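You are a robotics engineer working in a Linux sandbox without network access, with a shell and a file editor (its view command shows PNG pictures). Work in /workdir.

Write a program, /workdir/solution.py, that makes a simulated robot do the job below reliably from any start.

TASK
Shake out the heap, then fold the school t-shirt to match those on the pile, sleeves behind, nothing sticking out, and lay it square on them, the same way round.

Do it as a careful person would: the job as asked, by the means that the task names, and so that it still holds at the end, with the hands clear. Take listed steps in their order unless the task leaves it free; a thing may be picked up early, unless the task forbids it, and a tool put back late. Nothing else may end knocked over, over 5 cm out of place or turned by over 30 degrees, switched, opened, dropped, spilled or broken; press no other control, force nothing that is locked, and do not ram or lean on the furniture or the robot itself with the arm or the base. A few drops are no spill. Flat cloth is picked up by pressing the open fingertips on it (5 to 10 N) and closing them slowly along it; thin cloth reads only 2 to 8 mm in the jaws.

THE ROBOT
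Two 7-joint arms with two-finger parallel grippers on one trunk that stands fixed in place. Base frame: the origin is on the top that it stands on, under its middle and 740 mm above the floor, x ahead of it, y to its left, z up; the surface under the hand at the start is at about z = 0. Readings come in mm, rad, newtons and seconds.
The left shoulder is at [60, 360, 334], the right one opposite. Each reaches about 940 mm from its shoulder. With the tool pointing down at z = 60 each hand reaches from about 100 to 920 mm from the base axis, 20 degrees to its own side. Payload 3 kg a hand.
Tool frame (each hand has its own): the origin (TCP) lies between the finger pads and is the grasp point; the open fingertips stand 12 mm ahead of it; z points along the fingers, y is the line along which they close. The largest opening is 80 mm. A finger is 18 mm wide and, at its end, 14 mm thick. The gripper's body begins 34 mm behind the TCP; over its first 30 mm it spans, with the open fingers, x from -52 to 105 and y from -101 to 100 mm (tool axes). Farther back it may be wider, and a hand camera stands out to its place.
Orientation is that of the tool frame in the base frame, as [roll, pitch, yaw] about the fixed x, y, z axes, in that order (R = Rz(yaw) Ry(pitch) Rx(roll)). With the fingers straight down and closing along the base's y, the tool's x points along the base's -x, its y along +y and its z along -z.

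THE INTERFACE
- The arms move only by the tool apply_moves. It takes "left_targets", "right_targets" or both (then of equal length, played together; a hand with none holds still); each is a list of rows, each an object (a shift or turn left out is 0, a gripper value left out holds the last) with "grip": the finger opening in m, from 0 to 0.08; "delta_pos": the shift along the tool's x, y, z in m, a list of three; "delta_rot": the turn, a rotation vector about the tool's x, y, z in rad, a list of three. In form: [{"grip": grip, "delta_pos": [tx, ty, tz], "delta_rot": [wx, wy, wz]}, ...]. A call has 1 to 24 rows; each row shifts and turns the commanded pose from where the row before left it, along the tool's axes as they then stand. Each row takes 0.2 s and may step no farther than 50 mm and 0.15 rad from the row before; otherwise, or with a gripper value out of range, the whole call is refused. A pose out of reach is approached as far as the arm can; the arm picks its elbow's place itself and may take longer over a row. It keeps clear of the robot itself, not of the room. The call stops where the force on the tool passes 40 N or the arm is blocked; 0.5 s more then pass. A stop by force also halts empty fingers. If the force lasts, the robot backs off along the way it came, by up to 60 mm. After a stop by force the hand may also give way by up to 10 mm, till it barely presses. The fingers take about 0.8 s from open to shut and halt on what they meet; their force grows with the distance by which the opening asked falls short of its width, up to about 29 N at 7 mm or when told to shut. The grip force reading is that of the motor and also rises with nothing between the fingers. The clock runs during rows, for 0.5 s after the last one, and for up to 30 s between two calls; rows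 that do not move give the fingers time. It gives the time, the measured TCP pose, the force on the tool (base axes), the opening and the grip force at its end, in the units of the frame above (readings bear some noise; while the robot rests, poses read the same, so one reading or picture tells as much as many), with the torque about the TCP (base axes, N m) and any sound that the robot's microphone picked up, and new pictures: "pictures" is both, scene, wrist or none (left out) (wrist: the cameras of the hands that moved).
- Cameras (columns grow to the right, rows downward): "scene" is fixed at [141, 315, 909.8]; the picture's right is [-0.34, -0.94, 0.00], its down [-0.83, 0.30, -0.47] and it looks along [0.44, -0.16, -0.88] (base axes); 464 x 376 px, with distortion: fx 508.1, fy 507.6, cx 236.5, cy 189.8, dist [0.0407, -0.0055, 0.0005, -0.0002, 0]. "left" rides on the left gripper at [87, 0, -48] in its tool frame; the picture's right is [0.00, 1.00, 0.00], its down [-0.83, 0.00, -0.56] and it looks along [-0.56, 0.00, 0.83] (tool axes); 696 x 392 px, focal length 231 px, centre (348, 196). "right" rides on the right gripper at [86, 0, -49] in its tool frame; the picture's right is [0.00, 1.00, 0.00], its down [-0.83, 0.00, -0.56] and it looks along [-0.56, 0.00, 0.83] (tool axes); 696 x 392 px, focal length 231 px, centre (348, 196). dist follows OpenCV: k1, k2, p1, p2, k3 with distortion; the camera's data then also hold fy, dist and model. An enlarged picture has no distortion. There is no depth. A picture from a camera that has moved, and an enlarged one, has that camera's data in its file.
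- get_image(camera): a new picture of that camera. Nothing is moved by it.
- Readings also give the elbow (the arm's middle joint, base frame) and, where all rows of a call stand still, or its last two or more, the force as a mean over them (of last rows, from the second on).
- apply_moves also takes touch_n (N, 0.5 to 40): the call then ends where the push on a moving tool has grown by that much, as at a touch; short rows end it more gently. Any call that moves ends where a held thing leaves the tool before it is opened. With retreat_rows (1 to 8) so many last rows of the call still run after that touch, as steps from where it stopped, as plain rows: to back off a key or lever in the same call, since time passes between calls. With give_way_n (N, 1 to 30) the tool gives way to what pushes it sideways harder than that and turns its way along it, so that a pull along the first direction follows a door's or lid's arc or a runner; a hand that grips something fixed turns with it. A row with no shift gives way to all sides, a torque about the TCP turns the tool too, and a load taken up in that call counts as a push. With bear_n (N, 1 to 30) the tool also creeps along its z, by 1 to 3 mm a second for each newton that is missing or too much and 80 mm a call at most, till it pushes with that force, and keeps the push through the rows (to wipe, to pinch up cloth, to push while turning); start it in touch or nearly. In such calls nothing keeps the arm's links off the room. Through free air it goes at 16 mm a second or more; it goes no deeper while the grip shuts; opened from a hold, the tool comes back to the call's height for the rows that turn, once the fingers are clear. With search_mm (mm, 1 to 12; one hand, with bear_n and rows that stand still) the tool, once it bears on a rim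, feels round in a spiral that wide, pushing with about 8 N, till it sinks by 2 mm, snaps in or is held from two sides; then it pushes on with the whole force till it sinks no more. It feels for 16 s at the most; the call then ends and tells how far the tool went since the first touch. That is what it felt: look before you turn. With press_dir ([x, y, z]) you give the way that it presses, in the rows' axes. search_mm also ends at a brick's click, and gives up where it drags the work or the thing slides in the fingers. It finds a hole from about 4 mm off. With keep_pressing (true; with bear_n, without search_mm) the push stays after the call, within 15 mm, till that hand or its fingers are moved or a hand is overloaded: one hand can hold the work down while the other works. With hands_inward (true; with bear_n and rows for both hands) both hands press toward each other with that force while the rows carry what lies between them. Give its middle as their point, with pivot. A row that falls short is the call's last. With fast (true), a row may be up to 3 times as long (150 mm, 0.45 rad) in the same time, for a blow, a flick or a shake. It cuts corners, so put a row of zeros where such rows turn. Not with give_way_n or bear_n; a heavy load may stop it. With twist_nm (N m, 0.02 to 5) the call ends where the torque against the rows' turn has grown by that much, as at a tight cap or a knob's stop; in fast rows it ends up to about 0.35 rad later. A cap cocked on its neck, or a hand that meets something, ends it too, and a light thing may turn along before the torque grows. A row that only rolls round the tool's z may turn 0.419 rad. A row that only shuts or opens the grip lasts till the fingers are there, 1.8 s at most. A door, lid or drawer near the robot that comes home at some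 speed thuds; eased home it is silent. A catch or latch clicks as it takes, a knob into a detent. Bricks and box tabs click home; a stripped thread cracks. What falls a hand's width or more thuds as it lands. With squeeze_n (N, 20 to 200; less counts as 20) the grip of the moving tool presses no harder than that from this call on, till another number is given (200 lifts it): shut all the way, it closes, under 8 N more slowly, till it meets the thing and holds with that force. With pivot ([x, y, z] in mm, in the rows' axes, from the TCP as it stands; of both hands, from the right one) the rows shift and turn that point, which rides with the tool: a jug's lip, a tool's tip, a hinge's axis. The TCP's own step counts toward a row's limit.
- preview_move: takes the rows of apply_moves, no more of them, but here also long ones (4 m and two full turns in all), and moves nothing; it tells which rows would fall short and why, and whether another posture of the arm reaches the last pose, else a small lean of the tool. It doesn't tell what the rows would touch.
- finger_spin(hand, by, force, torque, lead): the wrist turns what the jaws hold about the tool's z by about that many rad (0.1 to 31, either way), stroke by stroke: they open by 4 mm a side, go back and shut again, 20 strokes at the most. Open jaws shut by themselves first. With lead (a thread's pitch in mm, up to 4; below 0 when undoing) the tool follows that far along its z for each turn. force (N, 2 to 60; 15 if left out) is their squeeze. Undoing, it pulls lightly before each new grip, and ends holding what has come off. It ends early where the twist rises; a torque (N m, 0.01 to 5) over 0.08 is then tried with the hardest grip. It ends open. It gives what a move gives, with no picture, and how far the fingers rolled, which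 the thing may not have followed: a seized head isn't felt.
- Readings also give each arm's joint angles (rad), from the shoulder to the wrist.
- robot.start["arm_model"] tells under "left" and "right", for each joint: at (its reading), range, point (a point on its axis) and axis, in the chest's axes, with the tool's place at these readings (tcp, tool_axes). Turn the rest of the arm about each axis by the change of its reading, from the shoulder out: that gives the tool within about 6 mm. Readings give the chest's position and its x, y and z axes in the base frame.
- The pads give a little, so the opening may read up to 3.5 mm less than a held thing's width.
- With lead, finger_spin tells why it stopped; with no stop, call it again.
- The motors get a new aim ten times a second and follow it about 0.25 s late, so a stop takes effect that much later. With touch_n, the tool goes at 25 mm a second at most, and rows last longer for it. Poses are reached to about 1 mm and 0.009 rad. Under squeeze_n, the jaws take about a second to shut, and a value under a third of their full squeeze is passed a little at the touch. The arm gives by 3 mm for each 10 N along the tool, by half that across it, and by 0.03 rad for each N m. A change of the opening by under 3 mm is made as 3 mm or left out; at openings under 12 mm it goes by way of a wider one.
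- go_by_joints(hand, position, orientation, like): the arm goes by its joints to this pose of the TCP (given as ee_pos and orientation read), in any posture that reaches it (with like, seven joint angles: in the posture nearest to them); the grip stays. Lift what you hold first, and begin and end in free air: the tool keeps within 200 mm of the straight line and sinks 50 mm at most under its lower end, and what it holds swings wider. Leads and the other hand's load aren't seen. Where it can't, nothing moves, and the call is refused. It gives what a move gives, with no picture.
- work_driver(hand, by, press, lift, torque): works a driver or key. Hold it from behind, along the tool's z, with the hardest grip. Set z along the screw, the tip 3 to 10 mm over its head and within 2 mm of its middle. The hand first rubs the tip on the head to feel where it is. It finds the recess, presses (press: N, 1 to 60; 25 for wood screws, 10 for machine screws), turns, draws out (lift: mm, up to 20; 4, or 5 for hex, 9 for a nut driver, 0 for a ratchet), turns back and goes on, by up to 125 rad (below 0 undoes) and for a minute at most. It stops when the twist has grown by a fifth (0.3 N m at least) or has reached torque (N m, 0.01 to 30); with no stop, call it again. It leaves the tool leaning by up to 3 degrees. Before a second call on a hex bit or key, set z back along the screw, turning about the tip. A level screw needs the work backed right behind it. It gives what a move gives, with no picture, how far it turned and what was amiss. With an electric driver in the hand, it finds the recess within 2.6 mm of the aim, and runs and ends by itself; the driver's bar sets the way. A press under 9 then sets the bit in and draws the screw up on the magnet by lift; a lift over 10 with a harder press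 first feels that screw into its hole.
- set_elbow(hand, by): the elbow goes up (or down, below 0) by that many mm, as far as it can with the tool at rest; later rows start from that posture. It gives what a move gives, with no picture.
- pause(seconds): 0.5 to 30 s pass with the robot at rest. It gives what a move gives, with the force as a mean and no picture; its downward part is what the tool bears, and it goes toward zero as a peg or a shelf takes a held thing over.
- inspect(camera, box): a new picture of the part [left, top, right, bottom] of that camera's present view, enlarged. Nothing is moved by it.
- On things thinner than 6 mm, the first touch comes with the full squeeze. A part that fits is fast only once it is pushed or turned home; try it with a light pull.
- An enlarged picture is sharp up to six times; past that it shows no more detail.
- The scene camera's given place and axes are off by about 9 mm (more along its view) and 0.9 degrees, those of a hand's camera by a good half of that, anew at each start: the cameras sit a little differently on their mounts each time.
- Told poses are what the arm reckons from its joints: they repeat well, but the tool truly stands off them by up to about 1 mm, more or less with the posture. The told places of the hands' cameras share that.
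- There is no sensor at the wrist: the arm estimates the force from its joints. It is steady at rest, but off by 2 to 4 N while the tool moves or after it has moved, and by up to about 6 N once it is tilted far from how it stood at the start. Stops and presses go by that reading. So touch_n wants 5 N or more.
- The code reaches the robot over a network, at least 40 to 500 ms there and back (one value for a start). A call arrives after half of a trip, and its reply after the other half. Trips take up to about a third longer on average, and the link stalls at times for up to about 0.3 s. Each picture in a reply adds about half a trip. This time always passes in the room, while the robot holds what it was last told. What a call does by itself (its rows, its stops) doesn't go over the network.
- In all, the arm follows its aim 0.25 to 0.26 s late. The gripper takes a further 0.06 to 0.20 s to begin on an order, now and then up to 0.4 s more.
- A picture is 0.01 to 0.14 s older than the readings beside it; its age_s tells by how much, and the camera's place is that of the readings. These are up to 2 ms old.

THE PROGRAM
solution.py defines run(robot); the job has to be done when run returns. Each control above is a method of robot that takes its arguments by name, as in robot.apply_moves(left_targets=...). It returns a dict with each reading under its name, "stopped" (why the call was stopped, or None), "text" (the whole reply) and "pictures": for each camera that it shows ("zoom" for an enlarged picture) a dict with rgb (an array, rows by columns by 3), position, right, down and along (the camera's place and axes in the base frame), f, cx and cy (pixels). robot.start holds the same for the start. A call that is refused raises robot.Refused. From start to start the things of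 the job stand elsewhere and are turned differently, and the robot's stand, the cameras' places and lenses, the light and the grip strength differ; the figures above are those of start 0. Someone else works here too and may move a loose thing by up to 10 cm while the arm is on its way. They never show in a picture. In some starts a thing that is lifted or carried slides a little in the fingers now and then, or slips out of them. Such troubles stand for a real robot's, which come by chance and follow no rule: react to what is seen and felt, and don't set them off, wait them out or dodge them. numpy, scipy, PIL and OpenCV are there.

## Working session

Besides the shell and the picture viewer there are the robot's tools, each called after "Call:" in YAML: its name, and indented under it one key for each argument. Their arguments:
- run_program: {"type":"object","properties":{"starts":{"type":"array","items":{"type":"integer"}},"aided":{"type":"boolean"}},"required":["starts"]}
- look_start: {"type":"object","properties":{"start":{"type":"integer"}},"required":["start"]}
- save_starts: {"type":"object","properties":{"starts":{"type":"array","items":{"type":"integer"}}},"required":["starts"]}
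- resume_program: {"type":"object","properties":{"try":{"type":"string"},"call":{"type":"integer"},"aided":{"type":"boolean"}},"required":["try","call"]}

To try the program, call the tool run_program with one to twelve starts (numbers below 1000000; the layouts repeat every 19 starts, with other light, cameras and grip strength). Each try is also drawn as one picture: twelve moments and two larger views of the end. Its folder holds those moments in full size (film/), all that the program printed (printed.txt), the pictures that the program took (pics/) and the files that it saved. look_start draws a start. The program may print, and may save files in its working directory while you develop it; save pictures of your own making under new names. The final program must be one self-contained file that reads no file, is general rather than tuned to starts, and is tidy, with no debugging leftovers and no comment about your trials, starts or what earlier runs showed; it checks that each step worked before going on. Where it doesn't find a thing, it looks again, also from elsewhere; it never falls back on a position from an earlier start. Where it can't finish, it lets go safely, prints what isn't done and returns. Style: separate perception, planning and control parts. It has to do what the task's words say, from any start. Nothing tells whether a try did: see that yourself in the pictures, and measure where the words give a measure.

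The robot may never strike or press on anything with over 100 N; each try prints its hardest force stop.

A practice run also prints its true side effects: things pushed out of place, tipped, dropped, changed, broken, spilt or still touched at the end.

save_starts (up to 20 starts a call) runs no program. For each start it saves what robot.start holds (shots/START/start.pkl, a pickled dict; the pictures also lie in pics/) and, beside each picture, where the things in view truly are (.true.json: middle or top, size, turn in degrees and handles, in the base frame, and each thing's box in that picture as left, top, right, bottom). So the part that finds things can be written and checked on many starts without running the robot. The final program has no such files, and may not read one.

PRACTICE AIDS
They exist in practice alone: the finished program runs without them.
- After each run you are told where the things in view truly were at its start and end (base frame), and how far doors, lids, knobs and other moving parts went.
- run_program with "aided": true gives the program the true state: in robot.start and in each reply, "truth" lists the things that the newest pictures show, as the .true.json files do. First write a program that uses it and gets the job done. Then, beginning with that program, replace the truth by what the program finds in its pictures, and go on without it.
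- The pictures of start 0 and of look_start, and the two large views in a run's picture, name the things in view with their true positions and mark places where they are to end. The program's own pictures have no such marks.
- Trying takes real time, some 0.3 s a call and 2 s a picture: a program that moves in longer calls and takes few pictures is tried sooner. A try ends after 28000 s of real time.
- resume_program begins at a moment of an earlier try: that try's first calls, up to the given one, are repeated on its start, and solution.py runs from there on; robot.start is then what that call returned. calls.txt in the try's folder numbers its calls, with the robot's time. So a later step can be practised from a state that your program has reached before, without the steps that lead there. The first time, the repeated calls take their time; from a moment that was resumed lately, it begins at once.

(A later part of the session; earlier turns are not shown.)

```bash
cd /workdir; cat src/h_job.py; cat exp/e49.py; cat exp/e40.py
```

```text
# ------------------------------------------------------------------- the job

TIME_ALLOWED = 520.0    # seconds after which nothing is begun anew
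SOFT_EDGE = 10.0        # a folded shirt is this much larger than it looks from above


class Job:
    """Looks before every step, and takes the step that the shirt's state calls for."""

    def __init__(self, robot):
        self.room = Room({hand: Arm(robot.start, hand) for hand in HANDS})
        self.hands = Hands(robot, self.room)
        self.where = None       # the middle of the shirt, as last seen or laid
        self.place = None       # where the hem is to lie for folding
        self.size = None        # length and width of the shirts on the pile
        self.folding = None     # the shirt, while it is being folded
        self.steps, self.mishaps = [], 0
        self.dice = np.random.default_rng(0)

    def time_left(self):
        return self.hands.reading["time"] < TIME_ALLOWED

    def survey(self):
        """Find the table, the pile and the heap."""
        room, pictures = self.room, []
        for azimuth in (-0.35, 0.45):
            self.hands.travel({hand: arm.at(azimuth * np.sign(arm.shoulder[1]), 360, 540, 0.5)
                               for hand, arm in room.arms.items()}, dict.fromkeys(HANDS, 80))
            pictures += [self.hands.picture(hand) for hand in HANDS]
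        table = find_table(pictures)
        if table is None:
            raise Trouble("the table is not to be seen")
        plan = Map(Frame(np.zeros(2), 0.0), 1000, 3)
        views = [find_patches(picture, plan, 40, lambda points: table.distance(points) < 350) for picture in pictures]
        piles = [box for box in map(find_pile, views) if box]
        if not piles:
            raise Trouble("the pile is not to be seen")
        room.pile = min(piles, key=lambda box: box.size.prod())
        heaps = [p for view in views for p in view if p.whole and room.pile.distance(p.centre) > 60 and p.area > 15000]
        if not heaps:
            raise Trouble("the heap is not to be seen")
        heap = min(heaps, key=lambda patch: max(table.distance(patch.centre), 0) + patch.area / 1000)
        self.where = heap.centre
        known = table.frame.local([*table.corners(), *(heap.centre + 100 * unit(table.frame.angle + np.arange(4) * np.pi / 2))])
        room.table = Box.between(table.frame, known.min(0), known.max(0))

    def view(self, point, height):
        """Look down on a point; gives the hand that looks, and its picture."""
        hand, key = plan_look(self.room, point, height, self.eyes())
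        self.hands.travel({hand: key}, dict.fromkeys(HANDS, 80))
        return hand, self.hands.picture(hand)

    def eyes(self):
        """The hands, first the one on the pile's side, whose camera does the measuring."""
        return sorted(HANDS, key=lambda hand: self.room.arms[hand].radius(self.room.pile.frame.origin))

    def calibrate(self):
        """Find out how the measuring camera sits, by looking at the print on the pile from several sides."""
        hand, point, sightings = self.eyes()[0], self.room.pile.frame.origin, []
        for key in plan_sightings(self.room, hand, point):
            with contextlib.suppress(Trouble):
                self.hands.travel({hand: key})
                picture = self.hands.picture(hand)
                for patch in find_patches(picture, Map(Frame(point, 0.0), 200), PILE_TOP)[:1]:
                    disc = patch.marks()[0]
                    if len(disc) > 1200:
                        sightings.append((picture, disc.mean(0)))
        if len(sightings) > 2:
            self.hands.mounts[hand] = fit_mount(sightings)

    def look_at_pile(self, z):
        """A close top view of the pile and of whatever touches it."""
        point = self.room.pile.frame.origin
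        for attempt in range(3):
            hand, picture = self.view(point, 440 + 50 * attempt)
            patches = find_patches(picture, Map(Frame(point, 0.0), 450, 2), z)
            if patches:
                patch = min(patches, key=lambda patch: norm(patch.centre - point))
                close = self.hands.close_up(hand, picture, patch.ring, z, 80)
                patches = find_patches(close, Map(Frame(patch.centre, 0.0), 300), z)
            if patches:
                return min(patches, key=lambda patch: norm(patch.centre - point))
        raise Trouble("the pile is not to be seen")

    def measure_pile(self):
        """Find out exactly where the pile is now."""
        pile = find_packet(self.look_at_pile(PILE_TOP - 5))
        if pile is None:
            raise Trouble("the pile is covered")
        moved = norm(pile.box.frame.origin - self.room.pile.frame.origin) > 25
        self.room.pile, self.size = pile.box, pile.box.size + SOFT_EDGE
        if moved or self.place is None:
            self.place = folding_place(self.room)

    def look(self, z=6.0):
        """A close top view of the shirt."""
        room = self.room

        def allowed(points):
            return ~hidden_by(room.pile, picture, points, z) & (room.table.distance(points) < 120)

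        for attempt in range(5):
            hand, picture = self.view(self.where, 440 + 30 * attempt)
            pile = find_pile(find_patches(picture, Map(room.pile.frame, 330, 2), PILE_TOP - 5))
            if pile and attempt == 0 and hand == self.eyes()[0] and norm(pile.frame.origin - room.pile.frame.origin) > 35:
                self.measure_pile()
                continue
            patches = find_patches(picture, Map(Frame(self.where, 0.0), 900, 3), z, allowed)
            if not patches:
                self.where = SWEET_SPOT + 150 * unit(attempt * 2.1)
                continue
            off, self.where = norm(patches[0].centre - self.where), patches[0].centre
            if off < 110 and patches[0].whole or attempt > 2:
                close = self.hands.close_up(hand, picture, patches[0].ring, z)
                patches = find_patches(close, Map(Frame(self.where, 0.0), 380), z, allowed)
                if patches:
                    return patches[0]
        raise Trouble("the shirt is not to be seen")

    @contextlib.contextmanager
    def guarded(self):
        """If a step goes wrong, say so and let go, ready to look again."""
        try:
            yield
        except Trouble as trouble:
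            print("Looking again:", trouble)
            self.mishaps += 1
            self.hands.set_down()

    # Opening the shirt out

    def shake_out(self, patch, choices=()):
        """Lift the shirt by one end, shake it out and trail it down on the table.

        The choices, tried first, are a point to take and the side on which it is to end.
        """
        points = np.r_[patch.ring[find_tips(patch)], patch.ring[::40]]
        merit = norm(points - patch.centre) + self.dice.uniform(0, min(40 * self.steps.count("shake"), 150), len(points))
        choices = [*choices, *((point, -1) for point in points[np.argsort(-merit)][:12])]
        plans = (plan_trail(self.room, edge_grip(point, inward(patch, point)), toward) for point, toward in choices)
        plan = next(filter(None, plans), None)
        if plan is None:
            raise Trouble("the shirt lies out of reach")
        (hand, keys), = plan[1].items()
        self.steps.append("shake")
        self.hands.pinch(plan[1])
        self.hands.carry({hand: keys[3:5]})
        self.hands.shake([hand], [0, 0, -110], 3)
        self.hands.carry({hand: keys[5:6]})
        self.hands.carry({hand: keys[6:7]})
        self.where = (keys[5, :2] + keys[6, :2]) / 2
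        self.hands.let_go([hand])

    def lay(self, ways, frame):
        self.hands.carry({hand: keys[-5:-4] for hand, keys in ways.items()})
        self.hands.carry({hand: keys[-4:-1] for hand, keys in ways.items()})
        self.where = frame.world([-180, 0])
        self.hands.let_go(HANDS)

    def spread(self, action, frame, drop):
        """Hang the shirt from two points, pull it taut and lay it out."""
        self.hands.pinch(action)
        self.hands.carry({hand: keys[3:7] for hand, keys in action.items()})
        width = self.hands.stretch(570) - 28
        self.lay(plan_lay(self.room, self.hands.poses(), frame, width, drop), frame)

    def lay_flat(self, action, frame):
        """Hang the shirt from its hem and lay it out."""
        self.hands.pinch(action)
        self.hands.carry({hand: keys[3:7] for hand, keys in action.items()})
        self.lay(action, frame)

    def open_out(self, patch, shirt):
        """Take the best step that brings the shirt nearer to lying flat and face down."""
        room, face = self.room, shirt.face() if shirt else 0

        def by_points(points, orders, angle, drop):
            grips = [edge_grip(point, inward(patch, point)) for point in points]
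            return plan_spread(room, [grips[::order] for order in orders], angle, drop)

        sleeves, ends = find_sleeves(patch), farthest_pair(patch)
        if shirt:
            sleeves = shirt.hem.world([shirt.sleeve(side) for side in SIDES])
        choices = [("hem", shirt and face <= 0 and (self.steps[-1:] != ["hem"] or shirt.is_flat(0)),
                    lambda: plan_by_hem(room, shirt, self.place), self.lay_flat),
                   ("sleeves", sleeves is not None, lambda: by_points(sleeves, (face,) if face else SIDES, np.pi, DROP_SLEEVES), self.spread),
                   ("ends", not shirt and norm(ends[0] - ends[1]) > 435 and self.steps[-1:] != ["ends"],
                    lambda: by_points(ends, SIDES, 0.0, DROP_ENDS), self.spread)]
        for name, suits, planner, step in choices:
            if suits and self.steps and self.steps[-2:] != [name] * 2 and (plan := planner()):
                self.steps.append(name)
                return step(*plan[1:])
        crosswise = [(shirt.hem.world(shirt.sleeve(side)), -side * face) for side in SIDES] if face else []
        return self.shake_out(patch, crosswise)

    # Folding

    def turn_over(self, plan, tilt=0.0):
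        """Carry the cloth over a fold, let go and stroke the edge down."""
        if plan is None:
            raise Trouble("no room for the fold")
        self.hands.pinch(plan[1], tilt=tilt)
        self.hands.carry({hand: keys[3:-2] for hand, keys in plan[1].items()})
        self.hands.open(HANDS, 30)
        self.hands.follow({hand: keys[-2:] for hand, keys in plan[1].items()}, 25)

    def fold_line(self, shirt, side):
        """How far from the shirt's axis a side is to be folded, at the hem and at the shoulder."""
        half, other = self.size[1] / 2 - 5, shirt.edge(-side)
        if other.max() < half + 40:
            half += np.clip((half + 5 - np.median(other)) / 2, -8, 8)
        return np.array([half, half])

    def can_fold(self, shirt):
        return (all(plan_side_fold(self.room, shirt, side, self.fold_line(shirt, side)) for side in SIDES)
                and plan_half_fold(self.room, shirt, self.size[0]))

    def fold(self, patch):
        """Make the next fold: a side onto the back or, after both, the collar end onto the hem.

        Tells whether the shirt lay fit for that.
        """
        half, seen = self.size[1] / 2, Shirt(patch, self.folding.hem, self.folding.width)
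        if seen.length < FLAT_LENGTH or self.steps[-7:] == ["fold"] * 7:
            return False
        open_sides = [side for side in SIDES if np.median(seen.edge(side)) > half + 35]
        shirt = self.folding = realign(patch, self.folding, open_sides)
        if any(np.abs(shirt.edge(side) - half).max() > 30 for side in SIDES if side not in open_sides):
            return False
        self.steps.append("fold")
        if open_sides:
            side = max(open_sides, key=lambda side: shirt.edge(side).max())
            self.turn_over(plan_side_fold(self.room, shirt, side, self.fold_line(shirt, side)))
        else:
            self.turn_over(plan_half_fold(self.room, shirt, self.size[0]), tilt=0.08)
            self.where = shirt.hem.world([-130, 0])
        return True

    # Laying it on the pile

    def stack(self):
        """Carry the packet onto the pile; gives what is amiss with it there."""
        self.measure_pile()
        packet = find_packet(self.look(18))
        action = self.hands.first_in_reach(plan_carry(self.room, packet.box) if packet else [])
        self.steps.append("stack")
        self.hands.pinch(action, 8.0, tilt=0.12)
        self.hands.carry({hand: keys[3:9] for hand, keys in action.items()}, 38)
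        self.hands.carry({hand: keys[9:-1] for hand, keys in action.items()}, 25)
        self.hands.let_go(HANDS, 44)
        top = find_packet(self.look_at_pile(PILE_TOP + 12))
        return top.faults(self.size) if top else ["not folded"]

    def step(self):
        """Look and take one step; gives the list of faults once the shirt is on the pile."""
        patch = self.look(10 if self.folding else 6)
        if self.folding:
            if self.fold(patch):
                return None
            packet = find_packet(patch)
            if packet and not (packet.faults(self.size) and self.time_left()):
                return self.stack()
            self.folding = None
        shirt = find_shirt(patch)
        if self.steps and shirt and shirt.face() < 0 and shirt.is_flat(7 * self.steps.count("hem")) and self.can_fold(shirt):
            self.folding = shirt
            self.steps.append("flat")
            self.fold(patch)
        else:
            self.open_out(patch, shirt)
        return None

    def work(self):
        self.survey()
        self.calibrate()
        self.measure_pile()
        while self.mishaps < 15 and (self.time_left() or self.folding):
            with self.guarded():
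                faults = self.step()
                if faults is not None:
                    return faults
        return ["the shirt is not folded and on the pile"]


def run(robot):
    job = Job(robot)
    try:
        faults = job.work()
    except Trouble as trouble:
        faults = [str(trouble)]
    with contextlib.suppress(Trouble):
        job.hands.set_down()
        job.hands.travel({})
    print("Not done: " + ", ".join(faults) if faults else "Done: the shirt lies folded on the pile.")
def main(spy):
    job,p=job_from(spy,'048_start8','v07'); H=job.hands; room=job.room; pile=room.pile.frame
    strip=realign(p,Shirt(p,Frame(np.array([562.,0]),0.),314),[]); log(strip.hem,strip.length,strip.edge(1),strip.edge(-1))
    _,act,drop=plan_lift(room,strip,job.size)
    H.pinch(act,tilt=0.08); local_truth(spy,strip.hem,'pinched')
    H.carry({h:k[3:6] for h,k in act.items()},38); local_truth(spy,strip.hem,'lifted')
    H.carry({h:k[6:] for h,k in act.items()},30); local_truth(spy,pile,'over')
    H.send('pause',seconds=1.5); H.picture('right'); local_truth(spy,pile,'over')
    way=next(w for w in plan_fold_down(room,H.poses(),strip.length,drop,job.size) if H.could_follow(w,32))
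    for a,b in ((0,1),(1,3),(3,6)):
        H.carry({h:k[a:b] for h,k in way.items()},32); H.picture('right'); local_truth(spy,pile,f'way{b}')
    H.open(HANDS,30); H.follow({h:k[-2:] for h,k in way.items()},25)
    job.look_at_pile(62); local_truth(spy,pile,'after')
def main(spy):
    global TIME_ALLOWED
    TIME_ALLOWED=330
    _run(spy)
```

```bash
cd /workdir; cat dev/hooks.py dev/trace.py; cat dev/vlib.py; cat tmp/t4.py tmp/t13.py tmp/last.py; cat dev/rows.py; ls runs | tail -30
```

```text
# dev hooks
import builtins, pickle, time, traceback, os
np.set_printoptions(precision=1, suppress=True, linewidth=200)
T0=time.time()
def log(*a):
    with open('log.txt','a') as f: builtins.print(*a,file=f)
class Spy:
    def __init__(s,robot): s.r=robot; s.start=robot.start; s.Refused=robot.Refused; s.n=0; s.truth={}; s.note(robot.start)
    def note(s,r):
        for t in r.get('truth') or []:
            k=t['name']
            if k.startswith('folded'): k+=' top' if t['centre'][2]>30 else ' low'
            s.truth['shirt' if 'own_corners' in t else k]=t
    def __getattr__(s,name):
        def f(**kw):
            r=getattr(s.r,name)(**kw); s.n+=1; s.note(r)
            if name=='preview_move': log('   ',r['text'][:300].replace('\n','|')); return r
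            if name not in('get_image','inspect'):
                hs=[h for h in HANDS if h+'_targets' in kw or kw.get('hand')==h]
                log(f"#{s.n} {name[:5]} {[k for k in kw if 'targets' not in k and k not in('position','orientation','like')] or ''} t={r['time']:.0f}/{time.time()-T0:.0f}",*[f"{h[0]}:{np.round(r[h+'_ee_pos']).astype(int)} F{np.round(r[h+'_wrist_force']).astype(int)} w{r[h+'_grip_width']} q{np.round(r[h+'_joint angles'],1) if abs(r[h+'_joint angles'][2])>0.9 or 'approach' in r['text'] else ''}" for h in hs],(r['stopped'] or '')[:150],*[l[:200] for l in r['text'].split('\n') if 'approach' in l])
            return r
        return f
def keep(name,patch,spy,**more):
    pickle.dump(dict(origin=patch.plan.frame.origin,half=patch.plan.half,step=patch.plan.step,rgb=np.clip(patch.rgb,0,255).astype('u1'),mask=np.packbits(patch.mask),truth=dict(spy.truth),call=spy.n,**more),open(name+'.pkl','wb'))
def resumed(robot,k=16):
    if 'arm_model' not in robot.start:
        st=pickle.load(open(f'/workdir/shots/{k}/start.pkl','rb'))
        for key in ('arm_model','chest axes','chest position'): robot.start[key]=st[key]
    return Spy(robot)
def shirt(spy):
    t=spy.truth.get('shirt')
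    if t: log('   shirt',t['own_corners'],'neck',t['neck'],'open',t['lies_open'],'top',t['top_z'],'c',t['centre'],[(k[-3:],v['centre'][:2],v.get('turn')) for k,v in spy.truth.items() if k.startswith('folded')])
def snap(name,picture,centre,half,z,step=1.0):
    rgb,_=Map(Frame(np.array(centre,float),0.0),half,step).draw(picture,z); cv2.imwrite(name+'.png',np.clip(rgb,0,255).astype('u1')[::-1,::-1,::-1])
def variant():
    k=0
    while True:
        try: os.mkdir(f'/workdir/tmp/var{k}'); log('VARIANT',k); return k
        except FileExistsError: k+=1
def job_from(spy,folder,view):
    d=pickle.load(open(f'/workdir/runs/{folder}/{view}.pkl','rb')); r=d['room']; job=Job(spy)
    job.room.table=Box(Frame(r[0],r[1]),r[2]); job.room.pile=Box(Frame(r[3],r[4]),r[5]); job.size=r[5]+SOFT_EDGE; job.steps=list(d['steps'])
    n=d['rgb'].shape[0]; p=Patch(Map(Frame(d['origin'],0.0),d['half'],d['step']),d['rgb'].astype('f4'),np.unpackbits(d['mask'])[:n*n].reshape(n,n).astype(bool),True)
    job.where=p.centre; job.place=Frame(np.array([570.,0]),0.); spy.truth.update(d['truth']); job.hands.mounts.update(d.get('mounts',{})); return job,p
def local_truth(spy,frame,tag):
    t=spy.truth['shirt']; P=np.array(t['own_corners']+[t['neck'],t['centre']],float)
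    log('  ',tag,*[f"{n}{np.round(np.r_[frame.local(q[:2]),q[2]]).astype(int)}" for n,q in zip(('H0','H1','S2','S3','N','C'),P)],'top',t['top_z'])
_run=run
def run(robot):
    spy=Spy(robot) if 'arm_model' in robot.start else resumed(robot); count=[0]; depth=[0]
    global print
    def print(*a): builtins.print(*a); log('PRINT',*a)
    def wrap_look(name):
        old=getattr(Job,name)
        def f(self,*a):
            p=old(self,*a); k=count[0]; count[0]+=1
            keep(f'v{k:02d}',p,spy,steps=list(self.steps),kind=name,mounts=self.hands.mounts,room=(self.room.table.frame.origin,self.room.table.frame.angle,self.room.table.size,self.room.pile.frame.origin,self.room.pile.frame.angle,self.room.pile.size))
            log(f'LOOK v{k:02d} {name}{a} call {spy.n} t={self.hands.reading["time"]:.0f} after {self.steps[-1:]} area {p.area:.0f}'); shirt(spy)
            try:
                s=find_shirt(p); q=find_packet(p)
                if s: log(f'   SHIRT hem {s.hem.origin} {s.hem.angle:.2f} w {s.width:.0f} L {s.length:.0f} face {s.face()} flat {s.is_flat(0)} corners {[round(norm(s.corner(q)-[0,q*s.width/2])) for q in SIDES]} neck {s.neck():.0f} sleeves {s.sleeve(1)} {s.sleeve(-1)}')
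                if q: log(f'   PACKET {q.box.frame.origin} {np.degrees(q.box.frame.angle):.1f} {q.box.size} excess {q.excess:.0f} disc {q.disc} fill {p.area/q.box.size.prod():.2f}',self.size is not None and q.faults(self.size))
            except Exception: log(traceback.format_exc())
            return p
        setattr(Job,name,f)
    wrap_look('look'); wrap_look('look_at_pile')
    def wrap_fn(name,show):
        old=globals()[name]
        def f(*a,**k):
            t=time.time(); depth[0]+=1
            try: r=old(*a,**k)
            finally: depth[0]-=1
            if not depth[0]: log(f'   {name} {time.time()-t:.1f}s',r and show(r))
            return r
        globals()[name]=f
    wrap_fn('folding_place',lambda q:(q.origin,round(q.angle,2))); wrap_fn('plan_fold_down',len); wrap_fn('plan_lift',lambda r:(round(r[0]),{h:k[2] for h,k in r[1].items()},r[2]))
    wrap_fn('plan_half_fold',lambda r:(round(r[0]),{h:k[2] for h,k in r[1].items()})); wrap_fn('plan_side_fold',lambda r:(round(r[0]),{h:k[2] for h,k in r[1].items()})); wrap_fn('plan_spread',lambda r:(r[2].origin,round(r[2].angle,2))); wrap_fn('realign',lambda r:(r.hem.origin,round(r.hem.angle,2),round(r.length),r.reach(1,np.arange(20,400,40)),r.reach(-1,np.arange(20,400,40))))
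    for nm in ('lay_flat','spread'):
        def mk(old,nm):
            def f(self,a,fr,*m): log('   STEP',self.steps[-1],fr.origin,round(fr.angle,2),{h:np.round(self.room.arms[h].eased(k[2]),2) for h,k in a.items()}); return old(self,a,fr,*m)
            return f
        setattr(Job,nm,mk(getattr(Job,nm),nm))
    old_cf=Hands.could_follow
    def cf(self,paths,step): r=old_cf(self,paths,step); log('   PREVIEW',r,{h:np.round(k[1],2).tolist() for h,k in paths.items()}); return r
    Hands.could_follow=cf
    old_line=Job.fold_line
    def fl(self,s,side): r=old_line(self,s,side); log('   LINE',side,r,'edges',s.edge(1),s.edge(-1)); return r
    Job.fold_line=fl
    try: (globals().get('main') or _run)(spy)
    except Exception: log(traceback.format_exc())
    log('END')
exec(open('/workdir/dev/util.py').read()); exec(source())
def getv(f):
    d=pickle.load(open(f,'rb')); n=d['rgb'].shape[0]
    p=Patch(Map(Frame(d['origin'],0.0),d['half'],d['step']),d['rgb'].astype('f4'),np.unpackbits(d['mask'])[:n*n].reshape(n,n).astype(bool),True)
    p.d=d; p.C=np.array(d['truth']['shirt']['own_corners'],float) if 'shirt' in d.get('truth',{}) else None; p.name=f.split('runs/')[-1].replace('_start','_').replace('.pkl',''); return p
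def drawv(p,gain=1.4,crop=(60,60)):
    im=show(p.rgb*gain)
    if p.C is not None:
        for k,c in enumerate(p.C):
            q=px(p.plan,c[:2]); cv2.circle(im,tuple(map(int,q)),5,(0,0,255),-1); cv2.putText(im,['H0','H1','S2','S3'][k],(int(q[0])+8,int(q[1])),0,0.7,(0,255,255),2)
    return im
def trim(im,p,a=(110,60),text=''):
    im=np.ascontiguousarray(im[a[0]:-a[0],a[1]:-a[1]]); cv2.putText(im,p.name+' '+text,(5,22),0,0.75,(255,255,255),2); return im
def roomof(p,k=16):
    st=pickle.load(open(f'/workdir/shots/{k}/start.pkl','rb')); room=Room({h:Arm(st,h) for h in HANDS}); r=p.d['room']
    room.table=Box(Frame(r[0],r[1]),r[2]); room.pile=Box(Frame(r[3],r[4]),r[5]); return room
exec(open('/workdir/dev/vlib.py').read())
import re,sys
def getroom(k):
    return roomof(getv(sorted(glob.glob(f'/workdir/runs/0*_start{k}/v01.pkl'))[-1]),k)
if __name__=='__main__':
  for k in map(int,sys.argv[1:]) if sys.argv[1:] else (0,2,3,4,5,6,7,8,9,10,12,13):
    room=getroom(k); t=time.time()
    try: P=folding_place(room)
    except Trouble as e: print(k,e); continue
    out=f"{k} rim {room.table.corners()[:,0].max():.0f} place {P.origin} {P.angle:.2f} free {room.free(P.world(FLAT_SHIRT)).min():.0f} t{time.time()-t:.1f}"
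    S=Shirt(None,P,314)
    sf=[plan_side_fold(room,S,s,(90,90)) for s in SIDES]; hf=plan_half_fold(room,S,220); dp=plan_by_hem(room,S,P)
    out+=f" folds {[x and round(x[0]) for x in sf+[hf,dp]]} half {hf[1]['left'][3][:2]}->{hf[1]['left'][-3][:2]}"
    end=(hf[1]['left'][-3][:2]+hf[1]['right'][-3][:2])/2; t=time.time()
    tw=plan_carry(room,Box(Frame(end+unit(P.angle)*(55-110),P.angle),np.array([220,190.])))
    out+=f" carry {len(tw)} {[(round(a['left'][2][3],1),round(a['left'][-2][4],2),round(a['right'][-2][4],2),round(float(room.gap(*[room.arms[h].eased(a[h]) for h in HANDS]).min()))) for a in tw[:2]]} t{time.time()-t:.1f}"
    print(out.replace('array','').replace('np.float64',''),flush=True)
exec(open('/workdir/tmp/t4.py').read().split("if __name__")[0])
room=getroom(8); arm=room.arms['left']
k=np.array([400,100,200,2.5,0.4,-0.3]); print(arm.pose_of(k[:3],arm.rotation(k)), arm.rotation(arm.tipped(pose((400,0),0,0),[0.2,0.1]))[:,2].round(2).tolist(),arm.rotation(pose((400,0),0,0)))
for k in (0,2,3,4,5,6,7,8,9,10,12,13,14,15,16,18):
    room=getroom(k); S=Shirt(None,Frame(np.array([570.,30]),0.),314); size=np.array([224,188.]); t=time.time()
    pl=plan_lift(room,S,size)
    if not pl: print(k,None); continue
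    hold={h:room.arms[h].eased(pl[1][h][-1]) for h in HANDS}
    W=plan_fold_down(room,hold,S.length,pl[2],size)
    print(k,room.pile.frame.origin,round(room.pile.frame.angle,2),round(pl[0]),hold['left'].round(2).tolist(),len(W),[(round(room.pile.frame.local(w['left'][1][:2])[0]),w['left'][1][4:].round(2).tolist(),round(float(room.gap(*[room.arms[h].eased(fill_in(w[h])) for h in HANDS]).min()))) for w in W[:3]],round(time.time()-t,1))
exec(open('/workdir/dev/vlib.py').read())
ims=[]
for pat in sys.argv[3:]:
  for f in sorted(glob.glob(f'/workdir/runs/{pat}.pkl')):
    p=getv(f); im=show(p.rgb*1.2); n=im.shape[0]//2; r=p.d['room']; B=Box(Frame(r[3],r[4]),np.array([229,189.]))
    cv2.polylines(im,[px(p.plan,B.corners())],True,(0,0,255),1)
    im=np.ascontiguousarray(im[n-165:n+165,n-150:n+150]); cv2.putText(im,p.name,(4,16),0,0.55,(0,0,0),2); ims.append(im)
sheet(ims,int(sys.argv[1]),float(sys.argv[2]))
exec(open('/workdir/dev/vlib.py').read())
run,scale,n=sys.argv[1],float(sys.argv[2]),int(sys.argv[3]); ims=[]
for k in sys.argv[4:]:
    k,_,first=k.partition(':'); row=[]
    for f in sorted(glob.glob(f'/workdir/runs/{run}_start{k}/v*.pkl')):
        p=getv(f)
        if int(p.name[-2:])<int(first or 2) or (p.d.get('kind')!='look' and p.d['steps'][-1:]!=['stack']): continue
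        im=drawv(p,1.35) if p.d.get('kind')=='look' else show(p.rgb*1.35)
        im=im[100:-100,70:-70] if im.shape[0]>700 else im[20:-20]
        im=np.ascontiguousarray(im); cv2.putText(im,p.name[4:]+' '+(p.d['steps'] or [''])[-1][:5],(5,48),0,1.7,(0,0,0),8); cv2.putText(im,p.name[4:]+' '+(p.d['steps'] or [''])[-1][:5],(5,48),0,1.7,(255,255,255),3); row.append(im)
    row+=[row[0]*0]*(-len(row)%n); ims+=row
sheet(ims,n,scale)
040_start13
040_start2
040_start3
040_start4
040_start5
040_start6
040_start7
040_start8
040_start9
041_start12
042_start6
043_start12
044_start6
045_start12
046_start12
047_start12
048_start0
048_start12
048_start14
048_start15
048_start16
048_start17
048_start18
048_start2
048_start4
048_start5
048_start6
048_start8
049_start8
050_start8
```

```bash
cd /workdir; for k in 0 4 8 12 15 16; do echo == $k; grep -E "LINE|realign|plan_side_fold|SHIRT" runs/048_start$k/log.txt | tail -14 | cut -c1-330 | sed 's/array//g; s/np.float64//g'; done
```

```text
== 0
   SHIRT hem [292.6  58. ] 3.04 w 315 L 304 face 0 flat False corners [12, 10] neck 0 sleeves [-286.9  266.1] [-249.1 -200.1]
   SHIRT hem [556.2  52. ] 0.10 w 314 L 335 face 0 flat False corners [3, 14] neck 0 sleeves [-281.7  216.1] [-325.6 -246.2]
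   SHIRT hem [589.1  -1.2] 0.05 w 314 L 430 face -1 flat False corners [12, 14] neck -17 sleeves [-361.1  190.5] [-357.2 -187. ]
   LINE 1 [88.7 88.7] edges [157.8 156.8 156.9 157.1 157.  156.  157.7 211.8 205.3 192.1] [155.8 155.9 156.1 157.9 158.5 159.6 162.  178.9 186.3 187. ]
   plan_side_fold 0.1s (15, {'left': ([555.4, 131.1,  15. ,   0.1,   0. ]), 'right': ([227.9, 149.7,  15. ,   0.1,   0. ])})
   LINE -1 [88.7 88.7] edges [157.8 156.8 156.9 157.1 157.  156.  157.7 211.8 205.3 192.1] [155.8 155.9 156.1 157.9 158.5 159.6 162.  178.9 186.3 187. ]
   plan_side_fold 0.1s (4, {'left': ([ 568.4, -134.2,   15. ,    3.2,    0. ]), 'right': ([ 248.6, -182.6,   15. ,    0.6,    0. ])})
   realign 0.0s (([587.5,   0.9]), (0.07), 428, ([154.6, 156.1, 156.7, 157.4, 157.7, 157.9, 196. , 215.2, 201.9, 150.5]), ([154.5, 157.8, 156.5, 157.2, 157.5, 157.9, 173.2, 177.2, 186.1, 164.3]))
   LINE 1 [88.7 88.7] edges [156.2 156.1 156.6 157.1 158.  157.9 192.5 216.  208.2 194.8] [157.4 157.  156.5 157.1 157.7 158.  158.8 175.9 181.6 184.3]
   plan_side_fold 0.1s (15, {'left': ([552.4, 131.1,  15. ,   0.1,   0. ]), 'right': ([226.5, 148.8,  15. ,   0.1,   0. ])})
   realign 0.0s (([585.4,   3.1]), (0.08), 423, ([90.6, 92.5, 91.8, 89.9, 88.3, 87.1, 85.5, 86.3, 87.8, 86.5]), ([155.6, 157.9, 156.6, 157.2, 157.4, 157.1, 173. , 175.2, 183.9, 156.1]))
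   LINE -1 [91.5 91.5] edges [91.3 93.  91.4 89.7 88.1 87.5 86.3 85.9 87.  88. ] [158.6 157.1 156.8 157.2 157.4 157.1 157.8 173.8 178.6 183.4]
   plan_side_fold 0.1s (6, {'left': ([ 568. , -133.2,   15. ,    3.2,    0. ]), 'right': ([ 251.5, -180.9,   15. ,    0.6,    0. ])})
   realign 0.0s (([587.1,   5.1]), (0.05), 426, ([85.9, 87.8, 86.4, 84.1, 81.8, 80. , 77.8, 77.1, 77.7, 75. ]), ([85.5, 86.5, 86.8, 85. , 82.1, 78.3, 77.4, 78.2, 77.6, 75.7]))
== 4
   SHIRT hem [579.7  29.6] -0.02 w 313 L 339 face 0 flat False corners [2, 9] neck 0 sleeves [-334.9  182.7] [-315.8 -187.4]
   SHIRT hem [546.9  43. ] 0.01 w 312 L 436 face -1 flat True corners [6, 12] neck -1 sleeves [-356.8  179.1] [-359.5 -194.9]
   LINE 1 [89. 89.] edges [154.4 155.  155.5 156.1 155.6 156.1 172.3 176.2 179.  175.5] [149.4 154.1 155.5 156.1 157.5 158.9 168.2 187.3 194.  193. ]
   plan_side_fold 0.0s None
   SHIRT hem [549.2  39.7] 0.05 w 315 L 439 face -1 flat True corners [13, 13] neck -4 sleeves [-367.  181.] [-362.8 -180.2]
   LINE 1 [89. 89.] edges [157.3 157.1 156.4 157.  157.6 157.4 185.9 185.  185.4 181.7] [154.1 154.7 156.9 157.7 158.7 159.9 176.7 181.8 187.4 178.3]
   plan_side_fold 0.0s (-31, {'right': ([517.1, 171.3,  15. ,  -3.6,   0. ]), 'left': ([182.5, 179.9,  15. ,  -0.9,   0. ])})
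   LINE -1 [89. 89.] edges [157.3 157.1 156.4 157.  157.6 157.4 185.9 185.  185.4 181.7] [154.1 154.7 156.9 157.7 158.7 159.9 176.7 181.8 187.4 178.3]
   plan_side_fold 0.0s (8, {'right': ([529.6, -91. ,  15. ,   0.1,   0. ]), 'left': ([ 202.9, -135.9,   15. ,   -0.9,    0. ])})
   realign 0.0s (([547.6,  41.9]), (0.07), 438, ([154.5, 156. , 156. , 156.9, 158.3, 158.4, 189. , 186.5, 190.2, 168.5]), ([154.9, 155.2, 157.5, 158.2, 157.8, 158.6, 174.7, 180.2, 183.8, 167.7]))
   LINE 1 [89. 89.] edges [155.6 156.  155.8 157.3 158.3 158.4 188.9 187.1 188.8 183.8] [155.6 155.7 157.4 157.8 157.9 158.6 173.5 178.6 184.3 176.5]
   plan_side_fold 0.0s (-33, {'right': ([513.6, 171.5,  15. ,  -3.6,   0. ]), 'left': ([182.9, 179.8,  15. ,  -0.9,   0. ])})
   realign 0.0s (([539.5,  50.8]), (0.12), 434, ([68.3, 67.2, 64.3, 65. , 65.2, 62.4, 60.8, 60.8, 62.1, 63. ]), ([155.4, 156. , 158.1, 158.3, 157.4, 157.3, 170.9, 172.9, 176.8, 159.5]))
   SHIRT hem [604.1  37.8] -0.00 w 316 L 378 face -1 flat False corners [28, 7] neck 0 sleeves [-343.6  222.4] [-335.5 -198.3]
== 8
   SHIRT hem [555.9  -6. ] -0.06 w 309 L 397 face -1 flat False corners [8, 9] neck -6 sleeves [-317.   243.9] [-298.7 -243.8]
   SHIRT hem [562.5   0.4] -0.01 w 312 L 431 face -1 flat False corners [13, 20] neck 4 sleeves [-355.2  191.1] [-362.2 -191. ]
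   LINE 1 [88.6 88.6] edges [152.9 154.7 155.5 156.2 157.  157.8 167.6 180.4 187.5 189. ] [151.3 152.5 154.6 156.8 160.  160.2 162.7 190.8 194.1 192.4]
   plan_side_fold 0.1s (6, {'left': ([533.4, 129.4,  15. ,  -0. ,   0. ]), 'right': ([216.2, 169.5,  15. ,  -0. ,   0. ])})
   LINE -1 [88.6 88.6] edges [152.9 154.7 155.5 156.2 157.  157.8 167.6 180.4 187.5 189. ] [151.3 152.5 154.6 156.8 160.  160.2 162.7 190.8 194.1 192.4]
   plan_side_fold 0.1s (6, {'right': ([ 526.5, -127.6,   15. ,   -0. ,    0. ]), 'left': ([ 207.3, -165.6,   15. ,   -0.5,    0. ])})
   realign 0.0s (([562.9,   2.3]), (0.01), 432, ([149.3, 153.7, 155.1, 156.5, 157.9, 159.3, 179.3, 185.8, 196.5, 158.8]), ([148.9, 154.3, 154.9, 156.5, 159.1, 158.8, 174.4, 186.9, 192.6, 175.9]))
   LINE 1 [88.6 88.6] edges [151.7 154.2 155.2 156.6 157.9 159.3 173.  183.8 192.4 189.9] [152.5 154.1 154.9 156.5 159.1 158.8 160.3 189.1 190.3 189.2]
   plan_side_fold 0.1s (7, {'left': ([533.7, 129.5,  15. ,   0. ,   0. ]), 'right': ([216.6, 169.4,  15. ,   0. ,   0. ])})
   realign 0.0s (([560.5,  10.7]), (0.06), 430, ([96.1, 90.6, 94. , 93.6, 93. , 93.5, 92.9, 95.4, 96.8, 91.8]), ([149.1, 157.1, 155.6, 156. , 156.7, 155. , 153.6, 179.6, 181.7, 171.7]))
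   LINE -1 [88.6 88.6] edges [93.8 93.5 93.7 93.6 93.  93.2 93.4 94.6 96.8 95.7] [155.4 156.4 155.6 156.  156.9 155.  153.4 184.7 177.2 179.7]
   plan_side_fold 0.1s (8, {'right': ([ 531.5, -123.7,   15. ,    0.3,    0. ]), 'left': ([ 209.3, -164.2,   15. ,   -0.4,    0. ])})
   realign 0.0s (([563.8,  11.8]), (0.04), 433, ([96. , 86.4, 90.7, 89.5, 88. , 87.1, 86.1, 87.5, 88.2, 84.6]), ([80.2, 86.4, 91. , 92.4, 91.8, 91.4, 89.5, 84.9, 81.3, 77.8]))
== 12
   SHIRT hem [583.5 -27.3] 0.01 w 308 L 353 face 0 flat False corners [7, 10] neck 0 sleeves [-329.   218.6] [-340.  -223.6]
   SHIRT hem [545.1 -53.2] -0.12 w 312 L 437 face -1 flat False corners [9, 20] neck -0 sleeves [-363.3  186.9] [-375.  -184.6]
   LINE 1 [88.8 88.8] edges [154.9 155.2 155.6 156.  155.9 156.  168.  177.  186.6 186.9] [136.5 152.2 155.4 157.6 159.2 160.8 164.4 190.4 192.8 186.6]
   plan_side_fold 0.0s (4, {'right': ([535.5,  79.7,  15. ,  -0.1,   0. ]), 'left': ([211.3, 149.6,  15. ,  -0.6,   0. ])})
   LINE -1 [88.8 88.8] edges [154.9 155.2 155.6 156.  155.9 156.  168.  177.  186.6 186.9] [136.5 152.2 155.4 157.6 159.2 160.8 164.4 190.4 192.8 186.6]
   plan_side_fold 0.0s (9, {'right': ([ 499.8, -164.9,   15. ,    3. ,    0. ]), 'left': ([ 161.8, -169.6,   15. ,    0.1,    0. ])})
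   realign 0.0s (([545.4, -49.9]), (-0.09), 438, ([151.9, 153.5, 155. , 156.2, 157.3, 158.6, 178.9, 184.4, 193.2, 163.1]), ([143.5, 149.3, 155.7, 156.7, 157.4, 158.5, 160.4, 186.5, 187.7, 178.9]))
   LINE 1 [88.8 88.8] edges [152.7 154.1 155.1 156.5 157.3 158.6 176.2 183.3 192.4 188.5] [139.7 152.9 155.6 156.9 157.4 158.5 160.2 184.4 186.3 181. ]
   plan_side_fold 0.1s (3, {'right': ([532.5,  80.4,  15. ,  -0.1,   0. ]), 'left': ([210.1, 149.8,  15. ,  -0.8,   0. ])})
   realign 0.0s (([541.1, -39.3]), (-0.04), 434, ([83.8, 78. , 74.5, 74. , 70.4, 68.7, 67.8, 65.4, 64.7, 66.1]), ([147.9, 150.8, 156.8, 157.1, 156. , 154.7, 154.7, 178. , 177.4, 168.2]))
   LINE -1 [96.8 96.8] edges [80.2 75.9 74.6 73.8 70.4 68.7 68.3 66.2 65.  64.5] [146.2 154.6 157.1 156.6 156.  154.7 154.1 174.2 177.1 172.8]
   plan_side_fold 0.0s (11, {'right': ([ 500.6, -159.9,   15. ,    3.1,    0. ]), 'left': ([ 162.4, -167.6,   15. ,    3.1,    0. ])})
   realign 0.0s (([543.1, -53.9]), (-0.03), 435, ([93.8, 89.7, 87.4, 88. , 85.6, 84.2, 83.7, 83.1, 82.1, 83.5]), ([83.2, 86.5, 87.9, 88.3, 87.9, 87.4, 86. , 82.8, 77. , 69.1]))
== 15
   SHIRT hem [260.5 -61.1] -3.10 w 318 L 341 face 0 flat False corners [9, 11] neck 0 sleeves [-313.4  246.7] [-331.2 -239.2]
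   SHIRT hem [597.1 -15.5] 0.06 w 322 L 362 face 0 flat False corners [12, 6] neck 0 sleeves [-336.1  200. ] [-357.5 -201.9]
   SHIRT hem [549.7 -50. ] -0.16 w 321 L 441 face -1 flat False corners [17, 12] neck -3 sleeves [-371.2  178.9] [-360.4 -193.5]
   LINE 1 [89.5 89.5] edges [155.6 158.9 160.6 160.7 160.  159.4 174.5 196.4 186.4 179.9] [150.1 159.  160.1 161.5 162.5 163.5 167.7 199.9 202.2 189.1]
   plan_side_fold 0.0s (2, {'right': ([539.4,  85.5,  15. ,  -0.2,   0. ]), 'left': ([215.3, 159.8,  15. ,  -0.7,   0. ])})
   LINE -1 [89.5 89.5] edges [155.6 158.9 160.6 160.7 160.  159.4 174.5 196.4 186.4 179.9] [150.1 159.  160.1 161.5 162.5 163.5 167.7 199.9 202.2 189.1]
   plan_side_fold 0.0s (8, {'right': ([ 505.4, -170. ,   15. ,    3. ,    0. ]), 'left': ([ 174.7, -164.3,   15. ,    3. ,    0. ])})
   realign 0.0s (([550.8, -47.3]), (-0.14), 443, ([149.2, 156.8, 160. , 161.1, 161.2, 161.4, 204.3, 196.9, 188.4, 173.7]), ([151.1, 156.9, 160.4, 161. , 161.5, 161.6, 162.9, 196.2, 197.3, 180.5]))
   LINE 1 [89.5 89.5] edges [154.2 157.8 160.4 161.3 161.2 161.4 204.3 198.3 189.  183.1] [151.4 159.5 160.5 160.9 161.4 161.5 162.9 193.4 198.  185. ]
   plan_side_fold 0.1s (2, {'right': ([539.8,  85.6,  15. ,  -0.1,   0. ]), 'left': ([215.8, 159.6,  15. ,  -0.6,   0. ])})
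   realign 0.0s (([549., -44.]), (-0.12), 439, ([86.4, 81.8, 80.7, 79.1, 78.2, 76.3, 74.8, 73.8, 74.9, 74.4]), ([150.8, 156.8, 160.6, 160.5, 160.6, 160.3, 161.3, 193.2, 194. , 175.7]))
   LINE -1 [97.5 97.5] edges [83.1 81.4 80.5 79.  77.7 76.3 74.8 73.7 75.2 74.3] [151.5 159.1 160.4 160.5 160.4 160.3 160.7 186.8 195.6 184.4]
   plan_side_fold 0.0s (8, {'right': ([ 505.7, -167.1,   15. ,    3. ,    0. ]), 'left': ([ 177.3, -163.7,   15. ,    3. ,    0. ])})
   realign 0.0s (([548.9, -56.8]), (-0.13), 440, ([94.9, 91.4, 90.7, 90. , 88.9, 88.4, 87.4, 87.1, 87.9, 87.6]), ([89.4, 90.6, 90.4, 90.3, 89.1, 88.7, 88. , 86.5, 87.7, 83.8]))
== 16
   SHIRT hem [585.8 -24.4] -0.02 w 315 L 345 face 0 flat False corners [1, 7] neck 0 sleeves [-335.6  214.2] [-328.5 -237. ]
   SHIRT hem [557.8 -58.7] -0.13 w 311 L 434 face -1 flat False corners [7, 19] neck -10 sleeves [-354.8  190.3] [-355.7 -180. ]
   LINE 1 [89. 89.] edges [156.3 155.7 155.5 154.9 154.1 153.5 162.3 180.2 192.8 185.9] [145.  150.4 155.6 157.7 159.3 161.4 166.6 190.7 192.1 177.1]
   plan_side_fold 0.0s (10, {'right': ([551.7,  75.5,  15. ,  -0.1,   0. ]), 'left': ([235.7, 151.9,  15. ,  -0.6,   0. ])})
   LINE -1 [89. 89.] edges [156.3 155.7 155.5 154.9 154.1 153.5 162.3 180.2 192.8 185.9] [145.  150.4 155.6 157.7 159.3 161.4 166.6 190.7 192.1 177.1]
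   plan_side_fold 0.0s (11, {'right': ([ 518.7, -173.8,   15. ,    3. ,    0. ]), 'left': ([ 192.5, -170.2,   15. ,    3. ,    0. ])})
   realign 0.0s (([558. , -53.7]), (-0.09), 436, ([152.3, 153.5, 154.7, 155.6, 156.7, 157.3, 187.9, 193.5, 202. , 156.5]), ([142.8, 149.9, 154.6, 156.5, 156.7, 157.3, 159.6, 183.6, 181.5, 160. ]))
   LINE 1 [89. 89.] edges [152.6 153.6 154.8 155.7 156.7 157.3 183.5 188.6 201.7 183.1] [146.7 151.  155.3 156.5 156.8 157.1 158.5 182.9 185.2 170.3]
   plan_side_fold 0.0s (8, {'right': ([547. ,  76.3,  15. ,  -0.1,   0. ]), 'left': ([234.9, 151.9,  15. ,  -0.8,   0. ])})
   realign 0.0s (([554.7, -47. ]), (-0.06), 432, ([85.4, 82.7, 80.2, 74.4, 71.5, 68.1, 67.7, 68.1, 68.4, 67.6]), ([146.2, 153. , 156.5, 157. , 156.1, 155.3, 156.4, 179.4, 176.1, 152.9]))
   LINE -1 [97. 97.] edges [83.3 82.7 79.8 73.6 71.5 68.4 67.7 67.8 68.4 67.7] [150.  153.  156.9 157.  156.1 155.3 155.6 178.3 180.3 166.2]
   plan_side_fold 0.0s (3, {'right': ([ 518.9, -170.6,   15. ,    0.2,    0. ]), 'left': ([ 218.6, -181.5,   15. ,   -0.6,    0. ])})
   realign 0.0s (([555.1, -67.6]), (-0.14), 431, ([99.7, 95.2, 92.7, 85.9, 81.7, 78.3, 77.6, 77.3, 76.9, 74.9]), ([81.8, 86.4, 88.1, 87.7, 85.6, 82.1, 78.8, 77.5, 77.4, 73.1]))
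```

```bash
cd /workdir; python3 dev/rows.py 048 0.42 4 0:5 8:5 16:7 15:5 2>&1 | tail -3; for k in 0 8 15 16; do ls runs/048_start$k/*.pkl | wc -l; done
```

```text
17
12
17
14
```

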